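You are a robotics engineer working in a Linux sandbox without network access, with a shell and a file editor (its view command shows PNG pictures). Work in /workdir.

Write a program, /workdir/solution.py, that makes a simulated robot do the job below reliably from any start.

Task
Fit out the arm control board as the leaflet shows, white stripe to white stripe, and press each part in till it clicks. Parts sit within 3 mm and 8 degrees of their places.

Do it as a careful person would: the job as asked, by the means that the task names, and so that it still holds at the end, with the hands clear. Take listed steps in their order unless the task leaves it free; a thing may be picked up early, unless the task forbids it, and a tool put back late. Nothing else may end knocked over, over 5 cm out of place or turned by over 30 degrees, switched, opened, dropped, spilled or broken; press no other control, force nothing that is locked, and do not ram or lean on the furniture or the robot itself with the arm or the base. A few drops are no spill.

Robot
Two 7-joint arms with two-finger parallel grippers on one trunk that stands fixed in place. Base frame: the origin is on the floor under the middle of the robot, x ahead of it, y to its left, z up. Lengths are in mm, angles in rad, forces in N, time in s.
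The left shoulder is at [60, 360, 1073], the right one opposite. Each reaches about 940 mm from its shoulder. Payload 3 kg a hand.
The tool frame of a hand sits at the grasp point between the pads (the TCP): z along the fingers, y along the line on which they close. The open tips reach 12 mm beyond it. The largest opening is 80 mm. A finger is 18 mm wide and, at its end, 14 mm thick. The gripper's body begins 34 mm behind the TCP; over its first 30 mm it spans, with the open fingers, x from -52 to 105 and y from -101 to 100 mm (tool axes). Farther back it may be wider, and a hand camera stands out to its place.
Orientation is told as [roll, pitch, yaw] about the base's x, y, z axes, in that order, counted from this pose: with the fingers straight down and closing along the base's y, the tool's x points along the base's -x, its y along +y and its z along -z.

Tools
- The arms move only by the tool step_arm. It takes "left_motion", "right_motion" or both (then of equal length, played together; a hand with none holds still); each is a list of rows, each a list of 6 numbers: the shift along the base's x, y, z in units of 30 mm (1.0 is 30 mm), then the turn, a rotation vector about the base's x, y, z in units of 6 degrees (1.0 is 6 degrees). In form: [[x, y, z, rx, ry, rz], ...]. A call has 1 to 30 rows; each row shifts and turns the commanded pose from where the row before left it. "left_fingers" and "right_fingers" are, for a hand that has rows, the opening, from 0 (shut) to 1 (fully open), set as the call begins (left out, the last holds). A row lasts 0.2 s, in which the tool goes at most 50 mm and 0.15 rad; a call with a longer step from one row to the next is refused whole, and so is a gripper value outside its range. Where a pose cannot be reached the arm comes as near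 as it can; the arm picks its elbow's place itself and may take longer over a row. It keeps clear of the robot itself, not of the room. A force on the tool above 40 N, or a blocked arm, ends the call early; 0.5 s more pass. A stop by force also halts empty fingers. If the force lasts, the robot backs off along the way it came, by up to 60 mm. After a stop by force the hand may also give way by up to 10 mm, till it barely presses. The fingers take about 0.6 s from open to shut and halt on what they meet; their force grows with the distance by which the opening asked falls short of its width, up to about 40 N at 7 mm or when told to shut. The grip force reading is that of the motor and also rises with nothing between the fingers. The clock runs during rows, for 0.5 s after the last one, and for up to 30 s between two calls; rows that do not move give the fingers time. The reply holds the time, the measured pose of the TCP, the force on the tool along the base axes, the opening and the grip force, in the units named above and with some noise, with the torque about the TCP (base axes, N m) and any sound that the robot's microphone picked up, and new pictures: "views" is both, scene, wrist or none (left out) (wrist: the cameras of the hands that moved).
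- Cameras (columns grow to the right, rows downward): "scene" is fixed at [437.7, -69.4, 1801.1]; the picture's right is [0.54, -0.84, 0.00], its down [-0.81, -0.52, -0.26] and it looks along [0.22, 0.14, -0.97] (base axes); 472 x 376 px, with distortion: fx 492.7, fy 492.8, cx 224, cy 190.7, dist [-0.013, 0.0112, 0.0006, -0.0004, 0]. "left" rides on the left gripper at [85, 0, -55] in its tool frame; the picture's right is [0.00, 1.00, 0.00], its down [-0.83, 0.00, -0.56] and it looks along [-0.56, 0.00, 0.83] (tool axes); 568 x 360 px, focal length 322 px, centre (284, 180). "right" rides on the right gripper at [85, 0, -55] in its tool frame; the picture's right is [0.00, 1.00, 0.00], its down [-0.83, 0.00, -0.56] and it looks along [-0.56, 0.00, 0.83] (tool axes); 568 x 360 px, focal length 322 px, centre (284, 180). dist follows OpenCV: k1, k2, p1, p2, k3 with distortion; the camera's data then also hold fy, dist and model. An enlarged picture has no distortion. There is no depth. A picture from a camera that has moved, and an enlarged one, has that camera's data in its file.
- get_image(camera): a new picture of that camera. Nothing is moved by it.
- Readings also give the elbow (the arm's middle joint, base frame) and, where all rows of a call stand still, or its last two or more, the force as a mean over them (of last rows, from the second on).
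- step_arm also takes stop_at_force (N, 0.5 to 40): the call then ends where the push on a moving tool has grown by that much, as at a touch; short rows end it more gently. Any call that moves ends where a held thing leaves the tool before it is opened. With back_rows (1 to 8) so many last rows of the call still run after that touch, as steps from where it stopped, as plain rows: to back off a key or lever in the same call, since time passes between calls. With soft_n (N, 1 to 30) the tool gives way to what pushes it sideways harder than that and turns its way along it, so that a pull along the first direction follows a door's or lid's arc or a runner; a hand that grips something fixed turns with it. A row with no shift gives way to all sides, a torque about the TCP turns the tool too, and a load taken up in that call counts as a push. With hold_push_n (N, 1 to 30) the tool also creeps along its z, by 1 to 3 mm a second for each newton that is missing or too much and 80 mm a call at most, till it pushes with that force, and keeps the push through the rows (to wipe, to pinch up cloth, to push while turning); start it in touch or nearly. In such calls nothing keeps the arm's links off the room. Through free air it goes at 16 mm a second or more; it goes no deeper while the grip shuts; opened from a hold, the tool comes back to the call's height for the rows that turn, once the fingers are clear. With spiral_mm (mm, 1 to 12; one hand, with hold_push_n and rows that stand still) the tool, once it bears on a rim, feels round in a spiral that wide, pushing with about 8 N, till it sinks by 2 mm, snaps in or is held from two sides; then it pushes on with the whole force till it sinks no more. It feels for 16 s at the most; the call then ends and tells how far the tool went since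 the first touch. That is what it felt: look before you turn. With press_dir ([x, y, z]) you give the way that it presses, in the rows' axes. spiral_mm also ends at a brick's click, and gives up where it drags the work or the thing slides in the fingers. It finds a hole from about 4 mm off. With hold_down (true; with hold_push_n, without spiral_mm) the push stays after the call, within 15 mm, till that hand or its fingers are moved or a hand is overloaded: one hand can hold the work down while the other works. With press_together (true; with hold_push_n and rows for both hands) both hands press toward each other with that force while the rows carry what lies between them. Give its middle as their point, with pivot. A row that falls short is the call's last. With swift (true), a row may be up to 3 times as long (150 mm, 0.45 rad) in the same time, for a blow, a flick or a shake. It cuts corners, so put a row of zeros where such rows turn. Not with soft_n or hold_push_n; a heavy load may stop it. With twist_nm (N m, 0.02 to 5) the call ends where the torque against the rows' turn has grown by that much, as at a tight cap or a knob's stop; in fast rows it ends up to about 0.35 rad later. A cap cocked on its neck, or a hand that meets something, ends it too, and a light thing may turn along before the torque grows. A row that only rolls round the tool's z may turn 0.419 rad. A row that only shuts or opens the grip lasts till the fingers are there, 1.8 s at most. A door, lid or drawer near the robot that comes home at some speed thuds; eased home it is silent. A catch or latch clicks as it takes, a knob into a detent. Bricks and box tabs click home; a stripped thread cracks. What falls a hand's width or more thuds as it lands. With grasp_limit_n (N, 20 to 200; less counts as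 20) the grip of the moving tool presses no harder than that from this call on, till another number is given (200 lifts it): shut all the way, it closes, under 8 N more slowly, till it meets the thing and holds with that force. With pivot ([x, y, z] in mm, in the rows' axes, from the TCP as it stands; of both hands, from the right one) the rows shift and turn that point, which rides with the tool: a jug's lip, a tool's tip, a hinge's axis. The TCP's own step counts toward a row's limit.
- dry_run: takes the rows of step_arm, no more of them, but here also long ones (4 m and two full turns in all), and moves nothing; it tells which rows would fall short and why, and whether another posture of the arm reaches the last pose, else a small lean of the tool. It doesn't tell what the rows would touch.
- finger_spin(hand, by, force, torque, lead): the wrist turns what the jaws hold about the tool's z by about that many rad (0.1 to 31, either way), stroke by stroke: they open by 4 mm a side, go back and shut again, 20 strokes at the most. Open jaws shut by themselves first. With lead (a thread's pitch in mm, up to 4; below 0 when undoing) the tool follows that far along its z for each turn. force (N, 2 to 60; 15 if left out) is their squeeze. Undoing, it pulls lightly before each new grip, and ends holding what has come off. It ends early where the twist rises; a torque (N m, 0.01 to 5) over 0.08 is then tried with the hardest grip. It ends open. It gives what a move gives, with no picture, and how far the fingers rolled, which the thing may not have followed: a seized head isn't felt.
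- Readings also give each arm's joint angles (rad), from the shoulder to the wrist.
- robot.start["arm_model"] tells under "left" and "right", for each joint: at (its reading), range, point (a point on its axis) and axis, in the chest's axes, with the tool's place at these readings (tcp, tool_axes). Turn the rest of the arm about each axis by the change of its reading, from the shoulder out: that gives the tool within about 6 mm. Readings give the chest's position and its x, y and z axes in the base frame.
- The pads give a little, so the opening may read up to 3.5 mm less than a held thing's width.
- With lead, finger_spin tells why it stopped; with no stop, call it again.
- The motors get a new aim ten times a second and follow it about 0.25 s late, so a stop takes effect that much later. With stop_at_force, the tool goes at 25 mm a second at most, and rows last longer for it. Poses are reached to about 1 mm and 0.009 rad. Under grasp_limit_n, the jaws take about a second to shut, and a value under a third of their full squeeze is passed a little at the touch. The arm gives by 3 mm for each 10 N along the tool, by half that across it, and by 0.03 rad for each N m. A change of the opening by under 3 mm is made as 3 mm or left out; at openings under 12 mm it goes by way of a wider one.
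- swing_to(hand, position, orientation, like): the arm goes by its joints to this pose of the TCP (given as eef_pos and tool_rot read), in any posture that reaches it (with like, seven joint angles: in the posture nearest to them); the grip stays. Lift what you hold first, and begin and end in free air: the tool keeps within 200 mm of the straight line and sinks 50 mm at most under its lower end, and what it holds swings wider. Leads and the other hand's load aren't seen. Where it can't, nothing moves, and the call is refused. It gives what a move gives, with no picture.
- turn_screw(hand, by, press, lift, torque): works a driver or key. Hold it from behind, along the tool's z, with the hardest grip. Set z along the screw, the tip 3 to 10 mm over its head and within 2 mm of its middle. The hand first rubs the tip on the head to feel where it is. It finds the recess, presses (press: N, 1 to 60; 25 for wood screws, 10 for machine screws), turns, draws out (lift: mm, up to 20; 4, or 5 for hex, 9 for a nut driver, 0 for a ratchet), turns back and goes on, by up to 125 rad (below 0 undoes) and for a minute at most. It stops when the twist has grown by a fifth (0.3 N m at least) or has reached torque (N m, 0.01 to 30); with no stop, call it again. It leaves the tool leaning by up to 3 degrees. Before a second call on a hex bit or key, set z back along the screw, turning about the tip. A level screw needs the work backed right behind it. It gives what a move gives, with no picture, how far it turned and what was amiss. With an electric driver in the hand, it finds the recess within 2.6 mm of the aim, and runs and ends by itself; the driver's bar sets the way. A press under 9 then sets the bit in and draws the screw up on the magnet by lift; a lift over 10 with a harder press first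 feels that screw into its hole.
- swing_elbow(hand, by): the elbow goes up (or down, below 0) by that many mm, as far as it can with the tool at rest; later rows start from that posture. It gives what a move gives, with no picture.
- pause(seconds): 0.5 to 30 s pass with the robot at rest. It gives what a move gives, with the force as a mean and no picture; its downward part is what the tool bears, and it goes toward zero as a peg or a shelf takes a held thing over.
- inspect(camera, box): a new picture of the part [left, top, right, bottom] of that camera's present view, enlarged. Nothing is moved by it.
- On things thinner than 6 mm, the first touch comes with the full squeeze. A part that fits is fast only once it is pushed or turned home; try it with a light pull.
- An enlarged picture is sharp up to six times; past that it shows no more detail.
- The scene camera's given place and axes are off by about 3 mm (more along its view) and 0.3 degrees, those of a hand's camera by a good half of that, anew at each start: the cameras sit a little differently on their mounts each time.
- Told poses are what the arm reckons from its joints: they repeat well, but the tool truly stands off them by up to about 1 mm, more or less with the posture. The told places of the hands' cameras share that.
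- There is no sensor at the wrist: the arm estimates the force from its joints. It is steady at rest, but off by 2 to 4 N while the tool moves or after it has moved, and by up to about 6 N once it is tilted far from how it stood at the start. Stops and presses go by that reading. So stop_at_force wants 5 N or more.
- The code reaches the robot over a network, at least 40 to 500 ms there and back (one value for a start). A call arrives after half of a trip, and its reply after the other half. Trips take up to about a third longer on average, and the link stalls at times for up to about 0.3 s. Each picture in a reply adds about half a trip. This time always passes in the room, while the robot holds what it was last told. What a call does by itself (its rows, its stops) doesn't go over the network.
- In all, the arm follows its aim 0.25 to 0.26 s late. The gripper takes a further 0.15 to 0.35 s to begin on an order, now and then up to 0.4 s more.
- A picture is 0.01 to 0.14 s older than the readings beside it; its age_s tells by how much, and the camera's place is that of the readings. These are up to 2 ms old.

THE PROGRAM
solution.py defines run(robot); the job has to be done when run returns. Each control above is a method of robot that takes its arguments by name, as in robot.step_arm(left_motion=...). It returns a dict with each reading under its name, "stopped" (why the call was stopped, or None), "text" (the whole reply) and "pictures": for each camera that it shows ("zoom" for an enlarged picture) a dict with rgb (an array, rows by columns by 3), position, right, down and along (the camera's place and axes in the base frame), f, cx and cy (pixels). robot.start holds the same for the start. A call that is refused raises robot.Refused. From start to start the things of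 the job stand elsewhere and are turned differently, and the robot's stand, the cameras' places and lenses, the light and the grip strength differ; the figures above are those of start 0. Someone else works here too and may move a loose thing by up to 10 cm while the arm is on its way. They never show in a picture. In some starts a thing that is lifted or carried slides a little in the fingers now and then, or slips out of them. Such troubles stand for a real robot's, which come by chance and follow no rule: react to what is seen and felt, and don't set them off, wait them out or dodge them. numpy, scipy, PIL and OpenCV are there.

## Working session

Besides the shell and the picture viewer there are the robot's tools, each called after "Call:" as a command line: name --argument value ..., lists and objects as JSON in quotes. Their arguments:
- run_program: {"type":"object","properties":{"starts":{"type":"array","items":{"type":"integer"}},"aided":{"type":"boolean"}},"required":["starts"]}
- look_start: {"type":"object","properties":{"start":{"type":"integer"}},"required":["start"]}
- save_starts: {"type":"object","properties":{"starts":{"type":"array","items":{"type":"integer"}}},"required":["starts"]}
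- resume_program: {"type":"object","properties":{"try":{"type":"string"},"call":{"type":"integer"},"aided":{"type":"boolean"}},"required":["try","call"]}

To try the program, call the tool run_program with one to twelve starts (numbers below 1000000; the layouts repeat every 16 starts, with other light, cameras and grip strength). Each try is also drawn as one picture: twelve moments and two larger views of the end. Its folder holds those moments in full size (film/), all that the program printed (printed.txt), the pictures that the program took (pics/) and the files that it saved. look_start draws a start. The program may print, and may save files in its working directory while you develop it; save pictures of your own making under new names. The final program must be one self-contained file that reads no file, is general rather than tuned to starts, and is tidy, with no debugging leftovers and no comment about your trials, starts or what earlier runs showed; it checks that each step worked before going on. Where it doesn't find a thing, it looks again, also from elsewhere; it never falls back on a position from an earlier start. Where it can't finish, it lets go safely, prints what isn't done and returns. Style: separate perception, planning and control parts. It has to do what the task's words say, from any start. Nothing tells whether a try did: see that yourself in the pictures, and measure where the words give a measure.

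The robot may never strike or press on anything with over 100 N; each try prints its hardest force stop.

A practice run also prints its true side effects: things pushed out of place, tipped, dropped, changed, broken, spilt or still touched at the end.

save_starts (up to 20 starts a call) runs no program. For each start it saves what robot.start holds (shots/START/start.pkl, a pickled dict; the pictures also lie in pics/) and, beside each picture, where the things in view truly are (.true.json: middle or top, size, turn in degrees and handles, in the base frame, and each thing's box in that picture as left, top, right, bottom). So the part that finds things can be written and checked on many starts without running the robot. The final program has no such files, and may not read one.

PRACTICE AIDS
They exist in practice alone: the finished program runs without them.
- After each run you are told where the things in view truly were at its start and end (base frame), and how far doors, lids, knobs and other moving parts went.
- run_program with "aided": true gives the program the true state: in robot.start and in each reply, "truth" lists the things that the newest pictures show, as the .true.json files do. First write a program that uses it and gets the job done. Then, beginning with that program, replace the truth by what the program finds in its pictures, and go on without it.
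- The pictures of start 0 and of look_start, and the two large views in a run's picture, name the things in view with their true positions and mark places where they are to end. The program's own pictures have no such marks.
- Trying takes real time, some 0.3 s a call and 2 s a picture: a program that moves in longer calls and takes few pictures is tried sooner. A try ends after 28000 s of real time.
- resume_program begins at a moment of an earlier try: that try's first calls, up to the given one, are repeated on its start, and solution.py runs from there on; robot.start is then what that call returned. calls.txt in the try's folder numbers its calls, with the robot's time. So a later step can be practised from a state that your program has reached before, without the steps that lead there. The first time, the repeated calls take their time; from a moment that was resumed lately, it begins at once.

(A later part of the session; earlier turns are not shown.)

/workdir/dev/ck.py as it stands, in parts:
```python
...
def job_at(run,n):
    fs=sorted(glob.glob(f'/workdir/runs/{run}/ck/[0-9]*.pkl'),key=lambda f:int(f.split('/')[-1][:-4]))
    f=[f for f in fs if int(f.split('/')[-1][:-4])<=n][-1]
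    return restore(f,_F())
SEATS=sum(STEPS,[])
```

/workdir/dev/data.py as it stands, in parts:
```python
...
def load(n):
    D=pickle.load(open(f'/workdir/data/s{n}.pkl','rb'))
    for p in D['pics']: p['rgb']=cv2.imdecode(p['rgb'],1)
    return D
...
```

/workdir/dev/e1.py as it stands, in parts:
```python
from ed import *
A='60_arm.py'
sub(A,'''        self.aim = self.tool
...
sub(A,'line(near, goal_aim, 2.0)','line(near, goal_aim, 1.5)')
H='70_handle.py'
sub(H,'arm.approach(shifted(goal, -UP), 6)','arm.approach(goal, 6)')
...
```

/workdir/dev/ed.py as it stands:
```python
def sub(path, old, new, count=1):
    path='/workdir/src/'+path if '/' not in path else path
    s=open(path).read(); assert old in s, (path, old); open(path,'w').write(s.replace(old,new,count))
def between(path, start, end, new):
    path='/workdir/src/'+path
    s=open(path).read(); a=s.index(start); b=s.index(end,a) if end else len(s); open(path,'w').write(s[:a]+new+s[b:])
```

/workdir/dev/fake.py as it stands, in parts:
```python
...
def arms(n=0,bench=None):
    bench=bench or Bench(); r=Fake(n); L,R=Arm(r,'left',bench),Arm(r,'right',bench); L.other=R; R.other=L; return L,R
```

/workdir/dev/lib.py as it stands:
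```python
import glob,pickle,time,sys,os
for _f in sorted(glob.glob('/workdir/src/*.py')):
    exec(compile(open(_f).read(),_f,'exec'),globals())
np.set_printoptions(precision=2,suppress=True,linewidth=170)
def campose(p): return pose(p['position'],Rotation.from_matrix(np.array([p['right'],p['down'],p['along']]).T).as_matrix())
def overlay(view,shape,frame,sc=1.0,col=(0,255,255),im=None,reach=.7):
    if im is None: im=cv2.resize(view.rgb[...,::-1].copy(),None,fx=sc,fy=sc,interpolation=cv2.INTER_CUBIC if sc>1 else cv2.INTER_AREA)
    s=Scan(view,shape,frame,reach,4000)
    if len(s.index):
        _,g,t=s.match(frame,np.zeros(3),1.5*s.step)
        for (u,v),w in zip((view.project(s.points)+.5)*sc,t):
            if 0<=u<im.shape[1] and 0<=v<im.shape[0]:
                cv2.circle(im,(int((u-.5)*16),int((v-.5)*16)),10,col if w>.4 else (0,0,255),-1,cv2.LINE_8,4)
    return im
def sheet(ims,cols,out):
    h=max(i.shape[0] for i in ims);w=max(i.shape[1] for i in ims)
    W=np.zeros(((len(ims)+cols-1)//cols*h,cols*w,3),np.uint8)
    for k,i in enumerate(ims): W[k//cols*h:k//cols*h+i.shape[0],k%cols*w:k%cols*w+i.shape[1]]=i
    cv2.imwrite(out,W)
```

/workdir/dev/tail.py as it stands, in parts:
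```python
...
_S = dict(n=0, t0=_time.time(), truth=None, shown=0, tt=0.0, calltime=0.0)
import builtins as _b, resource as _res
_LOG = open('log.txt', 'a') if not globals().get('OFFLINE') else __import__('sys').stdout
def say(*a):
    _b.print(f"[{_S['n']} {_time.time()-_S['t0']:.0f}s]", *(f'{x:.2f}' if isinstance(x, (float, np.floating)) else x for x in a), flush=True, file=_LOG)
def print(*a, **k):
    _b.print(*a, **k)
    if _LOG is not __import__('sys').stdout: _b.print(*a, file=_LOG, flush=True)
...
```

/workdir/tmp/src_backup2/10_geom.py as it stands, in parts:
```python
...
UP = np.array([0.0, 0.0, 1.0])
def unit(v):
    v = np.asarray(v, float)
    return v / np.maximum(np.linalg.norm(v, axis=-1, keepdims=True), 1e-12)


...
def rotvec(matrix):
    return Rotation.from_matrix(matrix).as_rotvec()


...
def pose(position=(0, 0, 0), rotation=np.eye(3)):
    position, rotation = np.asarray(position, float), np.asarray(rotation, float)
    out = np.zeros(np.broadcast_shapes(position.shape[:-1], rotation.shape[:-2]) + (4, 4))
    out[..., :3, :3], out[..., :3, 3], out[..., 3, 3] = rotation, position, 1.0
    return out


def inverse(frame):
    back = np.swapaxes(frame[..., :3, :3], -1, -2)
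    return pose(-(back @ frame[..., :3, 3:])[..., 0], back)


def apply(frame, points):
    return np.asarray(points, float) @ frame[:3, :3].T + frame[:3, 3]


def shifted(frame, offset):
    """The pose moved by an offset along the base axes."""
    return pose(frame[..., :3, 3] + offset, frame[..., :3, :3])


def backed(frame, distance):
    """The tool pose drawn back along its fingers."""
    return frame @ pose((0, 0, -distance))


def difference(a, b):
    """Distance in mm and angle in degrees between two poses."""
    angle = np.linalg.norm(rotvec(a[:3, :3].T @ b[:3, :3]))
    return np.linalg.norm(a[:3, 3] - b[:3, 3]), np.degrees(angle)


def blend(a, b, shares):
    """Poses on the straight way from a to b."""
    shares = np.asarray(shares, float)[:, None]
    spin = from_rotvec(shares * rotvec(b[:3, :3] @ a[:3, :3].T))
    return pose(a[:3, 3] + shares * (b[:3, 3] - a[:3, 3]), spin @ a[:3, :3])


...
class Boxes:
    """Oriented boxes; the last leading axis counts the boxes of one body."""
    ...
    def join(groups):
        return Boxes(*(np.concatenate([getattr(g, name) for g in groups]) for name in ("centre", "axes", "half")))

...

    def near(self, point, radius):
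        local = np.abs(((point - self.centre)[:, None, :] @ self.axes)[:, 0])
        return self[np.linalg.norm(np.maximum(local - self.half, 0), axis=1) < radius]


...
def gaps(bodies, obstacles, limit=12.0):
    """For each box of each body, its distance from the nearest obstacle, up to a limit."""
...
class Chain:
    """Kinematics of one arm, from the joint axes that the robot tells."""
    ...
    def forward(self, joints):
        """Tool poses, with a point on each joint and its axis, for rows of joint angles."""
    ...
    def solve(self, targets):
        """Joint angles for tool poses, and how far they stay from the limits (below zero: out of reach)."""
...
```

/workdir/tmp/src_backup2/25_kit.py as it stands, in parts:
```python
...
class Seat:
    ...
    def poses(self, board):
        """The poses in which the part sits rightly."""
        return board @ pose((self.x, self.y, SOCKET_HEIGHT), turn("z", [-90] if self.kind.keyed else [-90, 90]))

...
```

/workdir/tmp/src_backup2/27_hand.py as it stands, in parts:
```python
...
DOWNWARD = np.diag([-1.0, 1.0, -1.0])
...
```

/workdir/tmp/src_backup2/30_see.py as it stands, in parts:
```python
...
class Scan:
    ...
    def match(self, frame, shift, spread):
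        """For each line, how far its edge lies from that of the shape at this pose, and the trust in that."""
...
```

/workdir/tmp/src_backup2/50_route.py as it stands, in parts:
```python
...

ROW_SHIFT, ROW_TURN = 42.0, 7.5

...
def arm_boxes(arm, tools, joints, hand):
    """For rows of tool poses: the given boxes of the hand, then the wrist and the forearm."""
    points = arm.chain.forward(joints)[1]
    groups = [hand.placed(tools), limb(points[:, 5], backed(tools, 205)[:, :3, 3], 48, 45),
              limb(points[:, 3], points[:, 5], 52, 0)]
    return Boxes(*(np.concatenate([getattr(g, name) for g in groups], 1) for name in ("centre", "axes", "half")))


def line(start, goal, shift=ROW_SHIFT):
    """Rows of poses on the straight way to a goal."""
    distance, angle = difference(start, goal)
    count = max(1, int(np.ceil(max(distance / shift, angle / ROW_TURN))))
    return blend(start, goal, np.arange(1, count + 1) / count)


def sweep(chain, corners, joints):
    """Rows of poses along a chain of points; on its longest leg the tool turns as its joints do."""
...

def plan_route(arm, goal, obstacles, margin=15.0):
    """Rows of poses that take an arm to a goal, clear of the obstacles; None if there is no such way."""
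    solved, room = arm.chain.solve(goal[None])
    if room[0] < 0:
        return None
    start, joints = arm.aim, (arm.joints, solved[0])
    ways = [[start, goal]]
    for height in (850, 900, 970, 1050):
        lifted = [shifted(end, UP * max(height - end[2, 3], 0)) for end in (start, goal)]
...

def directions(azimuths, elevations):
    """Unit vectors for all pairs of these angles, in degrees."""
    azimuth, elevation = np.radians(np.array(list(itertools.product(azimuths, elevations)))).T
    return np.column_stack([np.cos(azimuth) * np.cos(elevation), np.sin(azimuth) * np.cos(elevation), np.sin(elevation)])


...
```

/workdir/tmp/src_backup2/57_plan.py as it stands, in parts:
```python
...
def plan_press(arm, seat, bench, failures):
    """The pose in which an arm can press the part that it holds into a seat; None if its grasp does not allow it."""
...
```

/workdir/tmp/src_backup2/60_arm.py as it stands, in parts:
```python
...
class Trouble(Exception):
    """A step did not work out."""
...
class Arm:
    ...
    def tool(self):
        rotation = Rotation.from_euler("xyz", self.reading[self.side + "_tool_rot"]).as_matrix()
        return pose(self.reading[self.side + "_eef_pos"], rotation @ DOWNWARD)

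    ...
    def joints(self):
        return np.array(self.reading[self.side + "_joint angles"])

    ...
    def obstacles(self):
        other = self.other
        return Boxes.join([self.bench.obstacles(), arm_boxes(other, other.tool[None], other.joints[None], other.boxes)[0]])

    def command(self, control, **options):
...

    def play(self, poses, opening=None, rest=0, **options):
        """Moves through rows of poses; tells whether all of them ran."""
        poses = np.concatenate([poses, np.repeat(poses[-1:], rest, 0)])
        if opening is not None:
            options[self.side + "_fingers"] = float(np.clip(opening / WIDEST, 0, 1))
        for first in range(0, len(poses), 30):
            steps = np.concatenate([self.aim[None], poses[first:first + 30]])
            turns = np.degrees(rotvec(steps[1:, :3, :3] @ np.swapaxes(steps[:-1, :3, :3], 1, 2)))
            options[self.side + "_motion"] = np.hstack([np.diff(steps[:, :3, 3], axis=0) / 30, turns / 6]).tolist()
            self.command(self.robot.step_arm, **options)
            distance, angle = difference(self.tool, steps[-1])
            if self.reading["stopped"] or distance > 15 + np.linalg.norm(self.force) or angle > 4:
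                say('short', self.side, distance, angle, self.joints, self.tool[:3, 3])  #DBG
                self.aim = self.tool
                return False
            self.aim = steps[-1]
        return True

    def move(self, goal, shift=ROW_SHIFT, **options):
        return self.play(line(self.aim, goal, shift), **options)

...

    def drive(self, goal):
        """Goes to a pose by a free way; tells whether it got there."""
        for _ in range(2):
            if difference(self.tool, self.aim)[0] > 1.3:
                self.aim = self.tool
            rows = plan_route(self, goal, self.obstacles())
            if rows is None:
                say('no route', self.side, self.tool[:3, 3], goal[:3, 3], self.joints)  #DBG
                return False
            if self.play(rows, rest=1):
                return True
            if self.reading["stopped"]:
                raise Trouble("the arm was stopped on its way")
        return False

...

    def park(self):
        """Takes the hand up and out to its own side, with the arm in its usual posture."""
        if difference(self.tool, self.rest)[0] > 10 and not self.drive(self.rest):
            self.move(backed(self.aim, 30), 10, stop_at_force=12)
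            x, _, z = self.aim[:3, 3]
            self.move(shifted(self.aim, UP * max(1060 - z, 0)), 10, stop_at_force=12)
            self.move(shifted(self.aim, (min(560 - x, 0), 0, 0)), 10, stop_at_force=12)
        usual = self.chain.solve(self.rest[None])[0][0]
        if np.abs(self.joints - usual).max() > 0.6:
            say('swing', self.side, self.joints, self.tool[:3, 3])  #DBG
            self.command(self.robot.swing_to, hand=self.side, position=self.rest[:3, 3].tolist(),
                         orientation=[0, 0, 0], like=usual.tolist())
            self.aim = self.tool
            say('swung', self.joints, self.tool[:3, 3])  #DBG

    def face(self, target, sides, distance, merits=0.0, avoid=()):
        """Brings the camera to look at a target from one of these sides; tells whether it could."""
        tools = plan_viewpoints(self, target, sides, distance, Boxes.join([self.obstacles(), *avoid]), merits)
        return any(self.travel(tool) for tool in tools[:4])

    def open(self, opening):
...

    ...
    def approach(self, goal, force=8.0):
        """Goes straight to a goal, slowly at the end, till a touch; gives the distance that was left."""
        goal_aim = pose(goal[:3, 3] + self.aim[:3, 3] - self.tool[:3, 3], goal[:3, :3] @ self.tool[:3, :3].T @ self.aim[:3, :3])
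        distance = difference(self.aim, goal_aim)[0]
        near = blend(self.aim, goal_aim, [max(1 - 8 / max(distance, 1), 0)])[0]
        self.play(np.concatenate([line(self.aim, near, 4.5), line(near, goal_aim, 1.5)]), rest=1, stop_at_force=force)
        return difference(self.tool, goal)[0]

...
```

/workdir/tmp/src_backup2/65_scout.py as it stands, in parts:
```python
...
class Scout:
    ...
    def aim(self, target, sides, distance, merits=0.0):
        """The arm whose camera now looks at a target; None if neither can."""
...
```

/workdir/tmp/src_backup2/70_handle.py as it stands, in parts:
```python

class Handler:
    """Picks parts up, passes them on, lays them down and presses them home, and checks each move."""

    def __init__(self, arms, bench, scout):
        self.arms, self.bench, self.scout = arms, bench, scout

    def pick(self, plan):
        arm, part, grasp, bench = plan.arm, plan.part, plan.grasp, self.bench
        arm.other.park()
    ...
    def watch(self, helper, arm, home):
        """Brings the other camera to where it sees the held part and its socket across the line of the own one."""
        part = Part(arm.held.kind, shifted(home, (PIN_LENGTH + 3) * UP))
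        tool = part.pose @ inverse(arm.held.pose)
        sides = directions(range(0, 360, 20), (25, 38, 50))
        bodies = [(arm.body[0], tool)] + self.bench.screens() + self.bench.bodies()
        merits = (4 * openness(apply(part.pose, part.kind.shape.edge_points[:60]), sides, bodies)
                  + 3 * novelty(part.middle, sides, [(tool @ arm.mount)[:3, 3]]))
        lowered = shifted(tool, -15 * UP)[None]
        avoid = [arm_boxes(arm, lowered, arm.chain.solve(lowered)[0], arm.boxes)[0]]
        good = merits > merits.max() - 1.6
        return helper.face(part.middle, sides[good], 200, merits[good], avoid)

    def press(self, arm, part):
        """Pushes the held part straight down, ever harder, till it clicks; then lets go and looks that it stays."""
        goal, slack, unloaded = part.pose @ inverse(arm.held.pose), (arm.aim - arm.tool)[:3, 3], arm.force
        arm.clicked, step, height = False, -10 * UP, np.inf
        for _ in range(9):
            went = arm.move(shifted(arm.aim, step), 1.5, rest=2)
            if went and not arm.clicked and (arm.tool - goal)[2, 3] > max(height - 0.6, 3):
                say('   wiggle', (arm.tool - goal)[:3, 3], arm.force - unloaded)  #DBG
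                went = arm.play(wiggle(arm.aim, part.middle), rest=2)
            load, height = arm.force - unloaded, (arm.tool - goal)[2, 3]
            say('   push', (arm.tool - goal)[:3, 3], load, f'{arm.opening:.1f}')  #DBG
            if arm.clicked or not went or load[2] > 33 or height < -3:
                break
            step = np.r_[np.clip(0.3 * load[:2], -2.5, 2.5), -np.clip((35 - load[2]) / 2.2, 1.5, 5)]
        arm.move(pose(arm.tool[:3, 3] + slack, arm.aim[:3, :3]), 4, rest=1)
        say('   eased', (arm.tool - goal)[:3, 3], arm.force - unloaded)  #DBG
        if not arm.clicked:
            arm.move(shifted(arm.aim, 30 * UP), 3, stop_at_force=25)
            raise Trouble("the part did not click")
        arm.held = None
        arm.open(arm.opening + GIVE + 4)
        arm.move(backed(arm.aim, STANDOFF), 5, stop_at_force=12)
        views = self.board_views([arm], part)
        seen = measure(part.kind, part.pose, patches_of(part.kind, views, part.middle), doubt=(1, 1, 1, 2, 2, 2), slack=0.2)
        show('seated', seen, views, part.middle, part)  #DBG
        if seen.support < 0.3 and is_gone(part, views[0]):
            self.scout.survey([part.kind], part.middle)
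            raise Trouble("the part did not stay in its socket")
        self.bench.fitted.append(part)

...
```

```bash
cd /workdir/dev; cat > t13.py <<'E'
from lib import *
import pickle
def seg(a,b,c,d):
    t=np.linspace(0,1,40)[:,None]; P=a+t*(b-a); Q=c+t*(d-c)
    return np.linalg.norm(P[:,None]-Q[None],axis=2).min()
np.set_printoptions(precision=0,suppress=True,linewidth=200)
S,O=[],[]
for f in sorted(glob.glob('/workdir/runs/022*/probe.pkl')):
    data,model,chest=pickle.load(open(f,'rb'))
    ch={s:Chain(model[s],pose(chest)) for s in ('left','right')}
    def segs(side,j,tool):
        p=ch[side].forward(j[None])[1][0]
        return dict(fore=(p[3],p[5]),fore7=(p[3],p[6]),wr=(p[5],p[6]),t=(p[5],tool[:3,3]),t7=(p[6],tool[:3,3]),fl=(p[6],backed(tool,100)[:3,3]),tcp=(tool[:3,3],tool[:3,3]),palm=(apply(tool,(0,-80,-70)),apply(tool,(0,80,-70))))
    for d in data:
        A=segs('left',d['L'],d['tl']);B=segs('right',d['R'],d['tr'])
        own,oth=(A,B) if d['side']=='left' else (B,A)
        r={(a,b):min(seg(*own[a],*oth[b]),seg(*own[b],*oth[a])) for a in own for b in ('fore','fore7','wr')}
        (S if d['text'] else O).append(r)
for k in S[0]:
    s=np.array([r[k] for r in S]); o=np.sort([r[k] for r in O])
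    print(k,s,o[:6])
E
OPENBLAS_NUM_THREADS=1 python t13.py
```

```text
('fore', 'fore') [231. 257. 255. 271. 252. 258.] [216. 217. 217. 217. 219. 219.]
('fore', 'fore7') [218. 212. 203. 213. 205. 206.] [183. 187. 187. 192. 193. 193.]
('fore', 'wr') [218. 212. 203. 213. 205. 206.] [183. 202. 207. 207. 208. 208.]
('fore7', 'fore') [218. 212. 203. 213. 205. 206.] [183. 187. 187. 192. 193. 193.]
('fore7', 'fore7') [204. 194. 185. 197. 187. 189.] [152. 160. 160. 160. 161. 161.]
('fore7', 'wr') [204. 194. 185. 197. 187. 189.] [152. 164. 169. 169. 173. 173.]
('wr', 'fore') [218. 212. 203. 213. 205. 206.] [183. 202. 207. 207. 208. 208.]
('wr', 'fore7') [204. 194. 185. 197. 187. 189.] [152. 164. 169. 169. 173. 173.]
('wr', 'wr') [222. 208. 207. 212. 210. 210.] [175. 186. 188. 189. 190. 190.]
('t', 'fore') [229. 166. 155. 165. 157. 158.] [154. 170. 172. 172. 172. 173.]
('t', 'fore7') [214. 125. 126. 131. 128. 128.] [100. 101. 102. 103. 103. 104.]
('t', 'wr') [220. 131. 138. 138. 140. 140.] [100. 101. 102. 103. 104. 106.]
('t7', 'fore') [218. 167. 155. 165. 157. 158.] [163. 174. 175. 176. 176. 176.]
('t7', 'fore7') [204. 125. 126. 131. 128. 128.] [100. 101. 102. 103. 103. 104.]
('t7', 'wr') [219. 131. 138. 138. 140. 140.] [100. 101. 102. 103. 104. 106.]
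('fl', 'fore') [218. 212. 202. 213. 205. 206.] [183. 202. 207. 207. 207. 208.]
('fl', 'fore7') [204. 194. 185. 197. 187. 189.] [152. 164. 169. 169. 173. 173.]
('fl', 'wr') [222. 208. 207. 212. 210. 209.] [175. 185. 187. 188. 189. 190.]
('tcp', 'fore') [234. 167. 155. 165. 157. 158.] [164. 174. 175. 176. 176. 176.]
('tcp', 'fore7') [214. 125. 126. 131. 128. 128.] [100. 101. 102. 103. 103. 104.]
('tcp', 'wr') [220. 131. 138. 138. 140. 140.] [100. 101. 102. 103. 104. 106.]
('palm', 'fore') [142. 161. 149. 162. 167. 155.] [141. 142. 145. 148. 159. 167.]
('palm', 'fore7') [130. 139. 127. 144. 145. 134.] [108. 112. 120. 122. 122. 125.]
('palm', 'wr') [142. 163. 162. 166. 176. 166.] [131. 135. 138. 138. 150. 152.]
```

```bash
cd /workdir; grep -B6 -A8 "row 13 (left hand): the force on the tool passed" runs/020_start29/log.txt | cut -c1-250; echo; grep -B5 -A8 "changed by as much" runs/020*/log.txt | cut -c1-230; grep -h "approach left" runs/020*/log.txt | awk '{print $5}' | sort -n | tail -12 | tr '\n' ' '
```

```text
[199 343s]   >> None | heard: snap
[199 343s]    push [ 0.3  0.1 -0.4] [-1.9 -1.4 14.5] 9.0
[200 344s]    eased [ 0.5  0.1 -0.3] [ 0.5  0.6 -0.3]
[203 346s] seated 1 motor plug [748.9  71.8 773.6] sc 492 sup 0.71 like 0.61 riv 0.00 moved [ 0.1 -0.2  0. ] 0deg | true motor pl [-0.1 -1.2  0.6] tilt 0/0
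[203 349s] PICK left motor plug [506.7 189.9 747.4] cost 2.67  area 27.41 lean 15.32
[207 357s] confirm 1 motor plug [507.  190.8 747.3] sc 1760 sup 0.74 like 0.85 riv 0.00 moved [ 0.3  0.9 -0.2] 0deg | true motor pl [ 1.  -0.2  0.3] tilt 89/90
[212 360s]   >> stopped in row 13 (left hand): the force on the tool passed its limit at 40 N (the readings are from after the stop) | 
[212 360s] short left 0.64 0.26 [-0.   0.5  0.4  2.6  0.4 -0.2 -1. ] [499.5 199.2 756.3]
[212 360s] approach left 1.01 [ 1.4 -1.1 -0.6] [inf 0.5 1.  1.5 2. ]
[213 361s] closed 21.10 width 22.00 [ 1.8 -1.4 -0.5]
[215 363s] examine 1 motor plug [508.2 191.  793.9] sc 1136 sup 0.64 like 0.75 riv 0.76 moved [1.  0.4 1.2] 0deg | true motor pl [ 1.2  0.  -0.1] tilt 89/90
[215 364s] PASS left 1.25 [584.7  10.2 872.2]
[220 377s] examine 2 motor plug [583.4   4.8 873.5] sc 1257 sup 0.65 like 0.60 riv 0.79 moved [-1.8 -3.5 -2.5] 2deg | true motor pl [ 1.4 -1.2  1.5] tilt 33/34
[220 377s] takes 315 [0.9] [95.6] planned 0.84 85.03
[226 385s] take left 0.72 closed 9.00 width 10.00 [ 1.4 -0.3 -1.9] [-0.5  0.8 -1.9]

runs/020_start25/log.txt-[341 577s]    push [ 0.1  0.6 -0.3] [-3.2 -2.  19.5] 8.8
runs/020_start25/log.txt-[342 579s]    eased [ 0.2  0.6 -0.2] [0.1 0.2 0.3]
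runs/020_start25/log.txt-[345 582s] seated 1 motor plug [ 649.4 -106.9  773.7] sc 595 sup 0.76 like 0.74 riv 0.00 moved [0.1 0.1 0.3] 0deg | true motor pl [0.4 0.1 0.7] tilt 0/0
runs/020_start25/log.txt-[345 588s] PICK left purple stepper driver [381.2 205.9 750.3] cost 3.30  area 17.62 lean 6.92
runs/020_start25/log.txt-[348 595s] confirm 1 purple ste [381.5 205.7 750. ] sc 2150 sup 0.67 like 0.68 riv 0.00 moved [ 0.3 -0.3 -0.4] 1deg | true stepper  [ 0.5 -0.3 -0. ] tilt 98/97
runs/020_start25/log.txt:[350 597s]   >> stopped in row 13 (left hand): the force on the tool changed by as much as was asked | 
runs/020_start25/log.txt-[350 597s] short left 0.40 0.23 [-0.2  0.4  0.5  2.7 -0.9  0.3  0.1] [377.7 212.  755.5]
runs/020_start25/log.txt-[350 597s] approach left 0.40 [0.  0.6 0.8] [0.  0.5 1.  1.5 2. ]
runs/020_start25/log.txt-[351 598s] closed 22.10 width 23.00 [0.1 1.  1.1]
runs/020_start25/log.txt-[353 601s] examine 1 purple ste [381.4 205.1 796.3] sc 1863 sup 0.65 like 0.73 riv 0.92 moved [-0.1 -0.4  0.2] 1deg | true stepper  [ 0.4 -0.9  0.3] tilt 97/97
runs/020_start25/log.txt-[353 602s] PASS left 1.28 [485.4 -19.4 872.1]
runs/020_start25/log.txt-[358 611s] examine 2 purple ste [486.3 -24.  873.9] sc 2451 sup 0.65 like 0.75 riv 0.00 moved [-0.5 -0.3 -0. ] 0deg | true stepper  [ 0.3 -1.   0.9] tilt 67/67
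runs/020_start25/log.txt-[358 611s] takes 315 [1.1] [58.5] planned 1.07 58.52
runs/020_start25/log.txt-[363 618s] take left 0.46 closed 11.60 width 13.00 [-0.3  1.  -3.5] [0.2 1.3 1.6]
--
runs/020_start25/log.txt-[392 672s] seated 1 purple ste [609.4  13.2 773.8] sc 1389 sup 0.69 like 0.73 riv 0.00 moved [-0.1  0.  -0.1] 0deg | true stepper  [ 0.4  0.2 -0.2] tilt 0/0
runs/020_start25/log.txt-[392 676s] PICK right purple stepper driver [674.6 -19.3 758.3] cost 4.02  area 22.76 lean 8.70
runs/020_start25/log.txt-[394 682s] confirm 1 purple ste [674.4 -19.1 757.7] sc 1485 sup 0.71 like 0.73 riv 0.00 moved [-0.1  0.2 -0.6] 0deg | true stepper  [ 0.4 -0.1 -0.3] tilt 99/99
runs/020_start25/log.txt-[397 685s] approach left 0.91 [ 1.9 -0.5 -1.1] [0.  0.5 1.  1.5 2. ]
runs/020_start25/log.txt-[398 686s] closed 12.60 width 14.00 [ 2.  -0.6 -1.2]
runs/020_start25/log.txt:[399 688s]   >> stopped in row 6 (right hand): the force on the tool changed by as much as was asked | 
runs/020_start25/log.txt-[399 688s] short right 36.49 0.33 [ 0.9  1.1 -0.6  1.2  0.7  1.1  0. ] [688.6 -18.8 781.3]
runs/020_start25/log.txt-[400 689s] examine 1 purple ste [676.9 -19.4 766.7] sc 1682 sup 0.63 like 0.76 riv 0.00 moved [-0.8  0.  -0.9] 12deg | true stepper  [-1.1 -0.4  1.7] tilt 87/86
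runs/020_start25/log.txt-[401 691s] PASS right 3.28 [485.4 -19.4 872.1]
runs/020_start25/log.txt-[406 702s] examine 2 purple ste [488.8 -15.4 877.7] sc 3038 sup 0.72 like 0.81 riv 0.00 moved [0.8 0.8 2. ] 1deg | true stepper  [ 0.8 -0.4  0.7] tilt 48/48
runs/020_start25/log.txt-[406 702s] takes 35 [3.6] [29.4] planned 3.02 36.52
runs/020_start25/log.txt-[411 709s] take left 1.42 closed 12.90 width 14.00 [ 2.4 -0.1  2.1] [-1.3  4.3 -3.5]
runs/020_start25/log.txt-[413 713s] INSERT left purple stepper driver at (14, 38) on the board
runs/020_start25/log.txt-[414 716s] swing right [ 0.2  0.2 -0.9  2.1  0.2  1.  -0.8] [ 519.9 -699.8 1009.5]
--
runs/020_start36/log.txt-[411 702s]    push [0.1 0.4 0. ] [-5.6 -2.6 17.8] 11.8
runs/020_start36/log.txt-[412 704s]    eased [0.  0.3 0. ] [-0.3  0.7  0.5]
runs/020_start36/log.txt-[415 707s] seated 1 purple ste [659.4  23.1 774.4] sc 1446 sup 0.71 like 0.74 riv 0.00 moved [0.1 0.1 0. ] 1deg | true stepper  [0.4 0.1 0.4] tilt 1/0
runs/020_start36/log.txt-[415 715s] PICK right red stepper driver [ 542.1 -100.8  749.5] cost 4.00  area 22.76 lean 7.22
runs/020_start36/log.txt-[417 721s] confirm 1 red steppe [ 542.5 -101.   749.5] sc 2179 sup 0.73 like 0.79 riv 0.00 moved [ 0.4 -0.2  0. ] 1deg | true stepper  [ 0.5  0.  -0.5] tilt 97/97
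runs/020_start36/log.txt:[420 724s]   >> stopped in row 11 (right hand): the force on the tool changed by as much as was asked | 
runs/020_start36/log.txt-[420 724s] short right 5.41 0.26 [ 1.4  0.8 -0.8  2.2  0.9  0.5  0.4] [533.5 -94.9 769.2]
runs/020_start36/log.txt-[420 724s] approach left 5.95 [ 0.8  0.8 -0.1] [0.  0.5 1.  1.5 2. ]
runs/020_start36/log.txt-[420 724s] closed 17.80 width 14.00 [ 0.8  0.8 -0.1]
runs/020_start36/log.txt-[426 733s] inspect 2 red steppe [ 542.9 -101.   749.2] sc 3874 sup 0.71 like 0.79 riv 0.62  | true stepper  [ 0.9 -0.  -0.8] tilt 97/97
runs/020_start36/log.txt-red stepper driver at (14, -2) on the board: the fingers did not close on the part
runs/020_start36/log.txt-[426 736s] PICK right red stepper driver [ 542.9 -101.   749.2] cost 4.01  area 22.76 lean 7.07
runs/020_start36/log.txt-[428 742s] confirm 1 red steppe [ 542.2 -100.7  749.3] sc 1596 sup 0.56 like 0.60 riv 0.00 moved [-0.7  0.3  0. ] 1deg | true stepper  [ 0.2  0.3 -0.7] tilt 98/97
runs/020_start36/log.txt-[433 746s] approach left 0.80 [1.4 0.4 1. ] [0.  0.5 1.  1.5 2. ]
1.20 1.23 1.29 1.31 1.32 1.39 1.46 1.50 1.50 1.62 1.68 5.95 
```

```bash
cd /workdir/dev; cat > e2.py <<'E'
from ed import *
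between('50_route.py','def plan_route(','def directions(','''def plan_routes(arm, goal, obstacles, margin=15.0):
    """Yields ways that take an arm to a goal clear of the obstacles, best first, each as rows of poses."""
    solved, room = arm.chain.solve(goal[None])
    if room[0] < 0:
        return
    start, joints = arm.aim, (arm.joints, solved[0])
    ways = [[start, goal]]
    for height in (850, 900, 970, 1050):
        lifted = [shifted(end, UP * max(height - end[2, 3], 0)) for end in (start, goal)]
        ways.append([start, *lifted, goal])
    for pull in ((-80, 0, 40), (0, 100 * arm.sign, 40), (-120, 160 * arm.sign, 100)):
        ways.append([start, shifted(start, pull), shifted(goal, pull), goal])
    ways.append([start, backed(start, 70), backed(goal, 70), goal])
    tight = []
    for corners in ways:
        rows = sweep(arm.chain, corners, joints)
        steps = np.concatenate([start[None], rows])
        probes = np.concatenate([steps[:1]] + [blend(a, b, (1 / 3, 2 / 3, 1)) for a, b in zip(steps, rows)])
        postures, room = arm.chain.solve(steps)
        if room[1:].min() < 0:
            continue
        postures = postures[(np.arange(len(probes)) + 1) // 3]
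        clear = gaps(arm_boxes(arm, probes, postures, arm.boxes), obstacles, margin)
        travelled = np.r_[0, np.cumsum(np.linalg.norm(np.diff(probes[:, :3, 3], axis=0), axis=1))][:, None]
        needed = np.minimum(clear[0] - 1.5 + 0.1 * travelled, clear[-1] - 1.5 + 0.1 * (travelled[-1] - travelled))
        lack = (np.minimum(needed, margin - 1) - clear).max()
        if lack <= 0:
            yield rows
        elif clear[1:-1].min() > min(3, clear[0].min(), clear[-1].min()):
            tight.append((lack, rows))
    yield from (rows for _, rows in sorted(tight, key=lambda way: way[0]))


''')
sub('10_geom.py','''    def near(self, point, radius):''','''    def grown(self, margin):
        return Boxes(self.centre, self.axes, self.half + margin)

    def near(self, point, radius):''')
sub('60_arm.py','''    def play(self, poses,''','''    def motion(self, poses):
        """The rows of a call that lead from the present aim through these poses."""
        steps = np.concatenate([self.aim[None], poses])
        turns = np.degrees(rotvec(steps[1:, :3, :3] @ np.swapaxes(steps[:-1, :3, :3], 1, 2)))
        return {self.side + "_motion": np.hstack([np.diff(steps[:, :3, 3], axis=0) / 30, turns / 6]).tolist()}

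    def can_follow(self, poses):
        """Whether the robot expects to get through rows of poses without meeting itself or a joint's limit."""
        every = int(np.ceil(len(poses) / MOST_ROWS))
        with suppress(self.robot.Refused):
            return "fall short" not in self.robot.dry_run(**self.motion(poses[::-every][::-1]))["text"]
        return False

    def play(self, poses,''')
between('60_arm.py','        for first in range(0, len(poses), 30):','    def move(','''        for first in range(0, len(poses), MOST_ROWS):
            rows = poses[first:first + MOST_ROWS]
            self.command(self.robot.step_arm, **self.motion(rows), **options)
            distance, angle = difference(self.tool, rows[-1])
            astray = distance > 15 + np.linalg.norm(self.force) or angle > 4
            if astray or self.reading["stopped"] or "out of reach" in self.reading["text"]:
                say('short', self.side, distance, angle, self.joints, self.tool[:3, 3])  #DBG
                self.aim = self.tool
                return False
            self.aim = rows[-1]
        return True

''')
between('60_arm.py','    def drive(','    def park(','''    def drive(self, goal, avoid=()):
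        """Goes to a pose by a free way; tells whether it got there."""
        for _ in range(2):
            if difference(self.tool, self.aim)[0] > 1.3:
                self.aim = self.tool
            routes = plan_routes(self, goal, Boxes.join([self.obstacles(), *avoid]))
            rows = next(filter(self.can_follow, routes), None)
            if rows is None:
                say('no route', self.side, self.tool[:3, 3], goal[:3, 3], self.joints)  #DBG
                return False
            if self.play(rows, rest=1):
                return True
            if self.reading["stopped"]:
                raise Trouble("the arm was stopped on its way")
        return False

    def travel(self, goal, avoid=()):
        """Goes to a pose, by way of the rest pose if the arm's posture bars the direct ways."""
        if self.drive(goal, avoid):
            return True
        if difference(self.tool, self.rest)[0] < 10 or self.chain.solve(goal[None])[1][0] < 0:
            return False
        self.park()
        return self.drive(goal, avoid)

''')
sub('60_arm.py','any(self.travel(tool) for tool in tools[:4])','any(self.travel(tool, avoid) for tool in tools[:5])')
sub('60_arm.py','line(near, goal_aim, 1.5)','line(near, goal_aim, 1.0)')
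sub('50_route.py','ROW_SHIFT, ROW_TURN = 42.0, 7.5','ROW_SHIFT, ROW_TURN, MOST_ROWS = 42.0, 7.5, 30')
sub('70_handle.py','''        lowered = shifted(tool, -15 * UP)[None]
        avoid = [arm_boxes(arm, lowered, arm.chain.solve(lowered)[0], arm.boxes)[0]]
''','''        lowered = arm_boxes(arm, shifted(tool, -5 * UP)[None], arm.joints[None], arm.boxes)[0]
        avoid = [lowered, lowered[-2:].grown(BERTH)]
''')
sub('70_handle.py','''class Handler:''','''BERTH = 40.0


class Handler:''')
sub('70_handle.py','''            if went and not arm.clicked and (arm.tool - goal)[2, 3] > max(height - 0.6, 3):
''','''            hangs = (arm.tool - goal)[2, 3] > max(height - 0.6, 3)
            if went and hangs and not arm.clicked and (arm.force - unloaded)[2] < 25:
''')
E
python e2.py; cat > t14.py <<'E'
from ck import *
import re,sys
res={}
for run in sys.argv[1:]:
  for l in open(f'/workdir/runs/{run}/log.txt'):
    m=re.match(r'\[(\d+) \d+s\] INSERT (\w+) (.*)',l)
    if not m: continue
    import io,contextlib
    _LOG=io.StringIO(); globals()['_LOG']=_LOG
    import ck; ck._LOG=_LOG
    job=job_at(run,int(m[1])); arm=job.arms[m[2]=='right']; seat=[s for s in SEATS if str(s)==m[3].strip()][0]
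    home=plan_press(arm,seat,job.bench,job.failures); helper=arm.other
    def put(a,tool):
        j=a.chain.solve(tool[None])[0][0]; r=dict(a.reading); r[a.side+'_eef_pos']=tool[:3,3]; r[a.side+'_tool_rot']=Rotation.from_matrix(tool[:3,:3]@DOWNWARD).as_euler('xyz'); r[a.side+'_joint angles']=j; a.reading=a.other.reading=r; a.aim=tool
    put(helper,helper.rest); put(arm,shifted(home,36*UP)@inverse(arm.held.pose))
    out=[]
    for berth in (0,25,40):
        ck.BERTH=berth; import lib; lib.BERTH=berth
        def travel(tool,avoid=()):
            r=next(plan_routes(helper,tool,Boxes.join([helper.obstacles(),*avoid])),None)
            if r is not None: travel.tool=tool
            return r is not None
        helper.travel=travel
        ok=job.handler.watch(helper,arm,home)
        if ok:
            eye=(travel.tool@helper.mount)[:3,3]; own=(arm.tool@arm.mount)[:3,3]; p=home[:3,3]
            out.append('%4.0f'%np.degrees(np.arccos(unit(eye-p)@unit(own-p))))
        else: out.append('   -')
    print_=__import__('builtins').print; print_(run,m[1],m[2],m[3][:22],*out,flush=True)
E
for r in 25 26 28 36 39 40; do OPENBLAS_NUM_THREADS=1 python t14.py 020_start$r > ../tmp/w$r.txt 2>&1 & done; wait; cat ../tmp/w??.txt | grep -v restored | awk '{print $1,$2,$3,$4,$(NF-2),$(NF-1),$NF}' | column -t | head -120
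```

```text
bash: column: command not found
```

```bash
cd /workdir; for r in 25 26 28 36 39 40; do echo "== $r"; grep -v restored tmp/w$r.txt | awk '{printf "%s%s:%s/%s/%s  ", substr($3,1,1),substr($4,1,3),$(NF-2),$(NF-1),$NF}'; echo; done; tail -3 tmp/w25.txt
```

```text
== 25
lmot:71/71/-  rmot:72/72/72  rmot:72/72/72  rmot:72/72/72  rpur:76/74/71  lpur:96/99/99  rred:76/74/-  rpur:71/75/-  lpro:86/86/86  rnet:76/76/78  lrel:-/-/-  lrel:-/-/-  lrel:87/-/-  lrel:-/-/-  lrel:-/-/-  lrel:87/-/-  lrel:-/-/-  r10:73/73/73  r15:72/72/72  lfan:87/87/87  larm:71/71/-  
== 26
rmot:72/72/72  rmot:72/72/72  rmot:72/72/72  rmot:71/71/71  rmot:72/72/72  rmot:72/72/72  lmot:72/72/-  rpur:76/70/70  rpur:77/77/77  rred:75/75/71  rpur:74/74/-  lpro:82/71/-  lnet:75/75/75  rrel:72/72/-  rrel:83/72/72  l10:72/72/72  r15:73/73/73  r15:76/76/73  r15:76/76/73  r15:72/72/72  rfan:83/83/83  rarm:71/71/71  
== 28
rmot:72/72/72  rmot:72/72/72  rmot:-/-/-  rmot:72/72/72  rpur:76/71/71  rpur:76/75/71  rred:75/75/71  rpur:86/86/-  lpro:74/74/-  lnet:78/78/-  lnet:78/78/-  lrel:72/72/72  lrel:71/71/71  l10:72/72/72  r15:72/72/72  rfan:80/80/79  rarm:82/71/-  
== 36
rmot:-/-/-  rmot:73/73/-  rmot:72/72/72  rmot:73/73/73  rpur:75/75/71  rpur:76/74/-  lred:78/78/76  rpur:70/70/-  rpro:-/-/-  lnet:-/-/-  rrel:86/86/-  lrel:-/-/-  r10:73/73/73  l15:72/72/72  lfan:79/69/74  larm:-/-/-  
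== 39
rmot:-/-/-  rmot:-/-/-  rmot:-/-/-  rmot:72/72/72  rmot:72/72/72  rpur:-/-/-  rpur:48/48/48  rred:74/74/70  rpur:-/-/-  lpro:83/88/88  lnet:91/91/91  rrel:71/71/72  lrel:84/84/84  l10:73/73/73  r15:72/72/72  lfan:80/73/73  rarm:82/71/-  
== 40
rmot:71/71/71  rmot:71/71/71  rmot:104/104/-  rmot:71/71/71  rpur:72/72/72  rpur:73/73/70  rred:74/73/-  rpur:84/84/-  rpro:70/70/70  rnet:94/96/96  rrel:71/71/71  rrel:82/71/71  r10:71/71/71  r15:71/71/71  lfan:81/81/81  larm:-/-/-  
020_start25 872 right 15 A fuse at (-12, -84   72   72   72
020_start25 910 left fan at (14, 18) on the   87   87   87
020_start25 962 left arming plug at (54, -8   71   71    -
```

```bash
cd /workdir/dev; python - <<'E'
from ed import *
sub('70_handle.py','''        return helper.face(part.middle, sides[good], 200, merits[good], avoid)''','''        return any(helper.face(part.middle, sides[good], distance, merits[good], avoid) for distance in (200, 260, 320))''')
sub('/workdir/dev/t14.py',"(0,25,40)","(0,30,45)")
sub('/workdir/dev/t14.py',"out.append('%4.0f'%np.degrees(np.arccos(unit(eye-p)@unit(own-p))))","out.append('%4.0f@%.0f'%(np.degrees(np.arccos(unit(eye-p)@unit(own-p))),np.linalg.norm(eye-p)//60-3))")
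E
for r in 25 26 28 36 39 40; do OPENBLAS_NUM_THREADS=1 python t14.py 020_start$r > ../tmp/w$r.txt 2>&1 & done; wait; cd ..; for r in 25 26 28 36 39 40; do echo "== $r"; grep -v restored tmp/w$r.txt | awk '{printf "%s%s:%s/%s/%s  ", substr($3,1,1),substr($4,1,3),$(NF-2),$(NF-1),$NF}'; echo; done
```

```text
== 25
lmot:71@0/71@0/86@1  rmot:72@0/72@0/87@1  rmot:72@0/72@0/86@1  rmot:72@0/72@0/86@1  rpur:76@0/74@0/71@0  lpur:96@0/99@0/86@0  rred:76@0/74@0/85@1  rpur:71@0/88@1/85@1  lpro:86@0/86@0/86@0  rnet:76@0/76@0/90@1  lrel:92@1/92@1/92@1  lrel:95@1/95@1/84@1  lrel:87@0/79@1/79@1  lrel:95@1/95@1/84@1  lrel:95@1/95@1/84@1  lrel:87@0/79@1/79@1  lrel:95@1/95@1/84@1  r10:73@0/73@0/87@1  r15:72@0/72@0/87@1  lfan:87@0/87@0/87@0  larm:71@0/71@0/98@1  
== 26
rmot:72@0/72@0/72@0  rmot:72@0/72@0/72@0  rmot:72@0/72@0/72@0  rmot:71@0/71@0/71@0  rmot:72@0/72@0/72@0  rmot:72@0/72@0/72@0  lmot:72@0/72@0/87@1  rpur:76@0/70@0/70@0  rpur:77@0/77@0/72@0  rred:75@0/75@0/71@0  rpur:74@0/74@0/88@1  lpro:82@0/93@1/82@1  lnet:75@0/75@0/90@1  rrel:72@0/72@0/95@1  rrel:83@0/72@0/95@1  l10:72@0/72@0/86@1  r15:73@0/73@0/87@1  r15:76@0/76@0/73@0  r15:76@0/76@0/73@0  r15:72@0/72@0/100@1  rfan:83@0/83@0/83@0  rarm:71@0/71@0/86@1  
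== 28
rmot:72@0/72@0/72@0  rmot:72@0/72@0/72@0  rmot:95@1/95@1/95@1  rmot:72@0/72@0/87@1  rpur:76@0/71@0/71@0  rpur:76@0/75@0/71@0  rred:75@0/75@0/71@0  rpur:86@0/86@0/88@1  lpro:74@0/74@0/88@1  lnet:78@0/80@1/74@1  lnet:78@0/74@1/74@1  lrel:72@0/72@0/86@1  lrel:71@0/71@0/71@0  l10:72@0/72@0/99@1  r15:72@0/72@0/87@1  rfan:80@0/80@0/79@0  rarm:82@0/98@1/86@1  
== 36
rmot:75@1/75@1/75@1  rmot:73@0/73@0/87@1  rmot:72@0/72@0/72@0  rmot:73@0/73@0/73@0  rpur:75@0/75@0/71@0  rpur:76@0/74@0/84@1  lred:78@0/78@0/99@1  rpur:70@0/70@0/85@1  rpro:94@1/94@1/82@1  lnet:52@1/52@1/52@1  rrel:86@0/86@0/87@1  lrel:92@1/92@1/92@1  r10:73@0/73@0/88@1  l15:72@0/72@0/72@0  lfan:79@0/69@0/74@0  larm:92@1/92@1/92@1  
== 39
rmot:88@1/91@1/91@1  rmot:89@1/89@1/90@1  rmot:91@1/91@1/91@1  rmot:72@0/72@0/72@0  rmot:72@0/72@0/87@1  rpur:79@1/79@1/67@1  rpur:48@0/48@0/48@0  rred:74@0/74@0/70@0  rpur:86@1/86@1/75@1  lpro:83@0/88@0/90@0  lnet:91@0/91@0/91@0  rrel:71@0/71@0/72@0  lrel:84@0/84@0/84@0  l10:73@0/73@0/88@1  r15:72@0/72@0/72@0  lfan:80@0/73@0/86@1  rarm:82@0/98@1/85@1  
== 40
rmot:71@0/71@0/71@0  rmot:71@0/71@0/71@0  rmot:104@0/104@0/94@1  rmot:71@0/71@0/85@1  rpur:72@0/72@0/69@0  rpur:73@0/73@0/70@0  rred:74@0/73@0/87@1  rpur:84@0/84@0/86@1  rpro:70@0/70@0/70@0  rnet:94@0/96@0/96@0  rrel:71@0/71@0/71@0  rrel:82@0/71@0/71@0  r10:71@0/71@0/86@1  r15:71@0/71@0/86@1  lfan:81@0/81@0/81@0  larm:86@1/86@1/86@1  
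```

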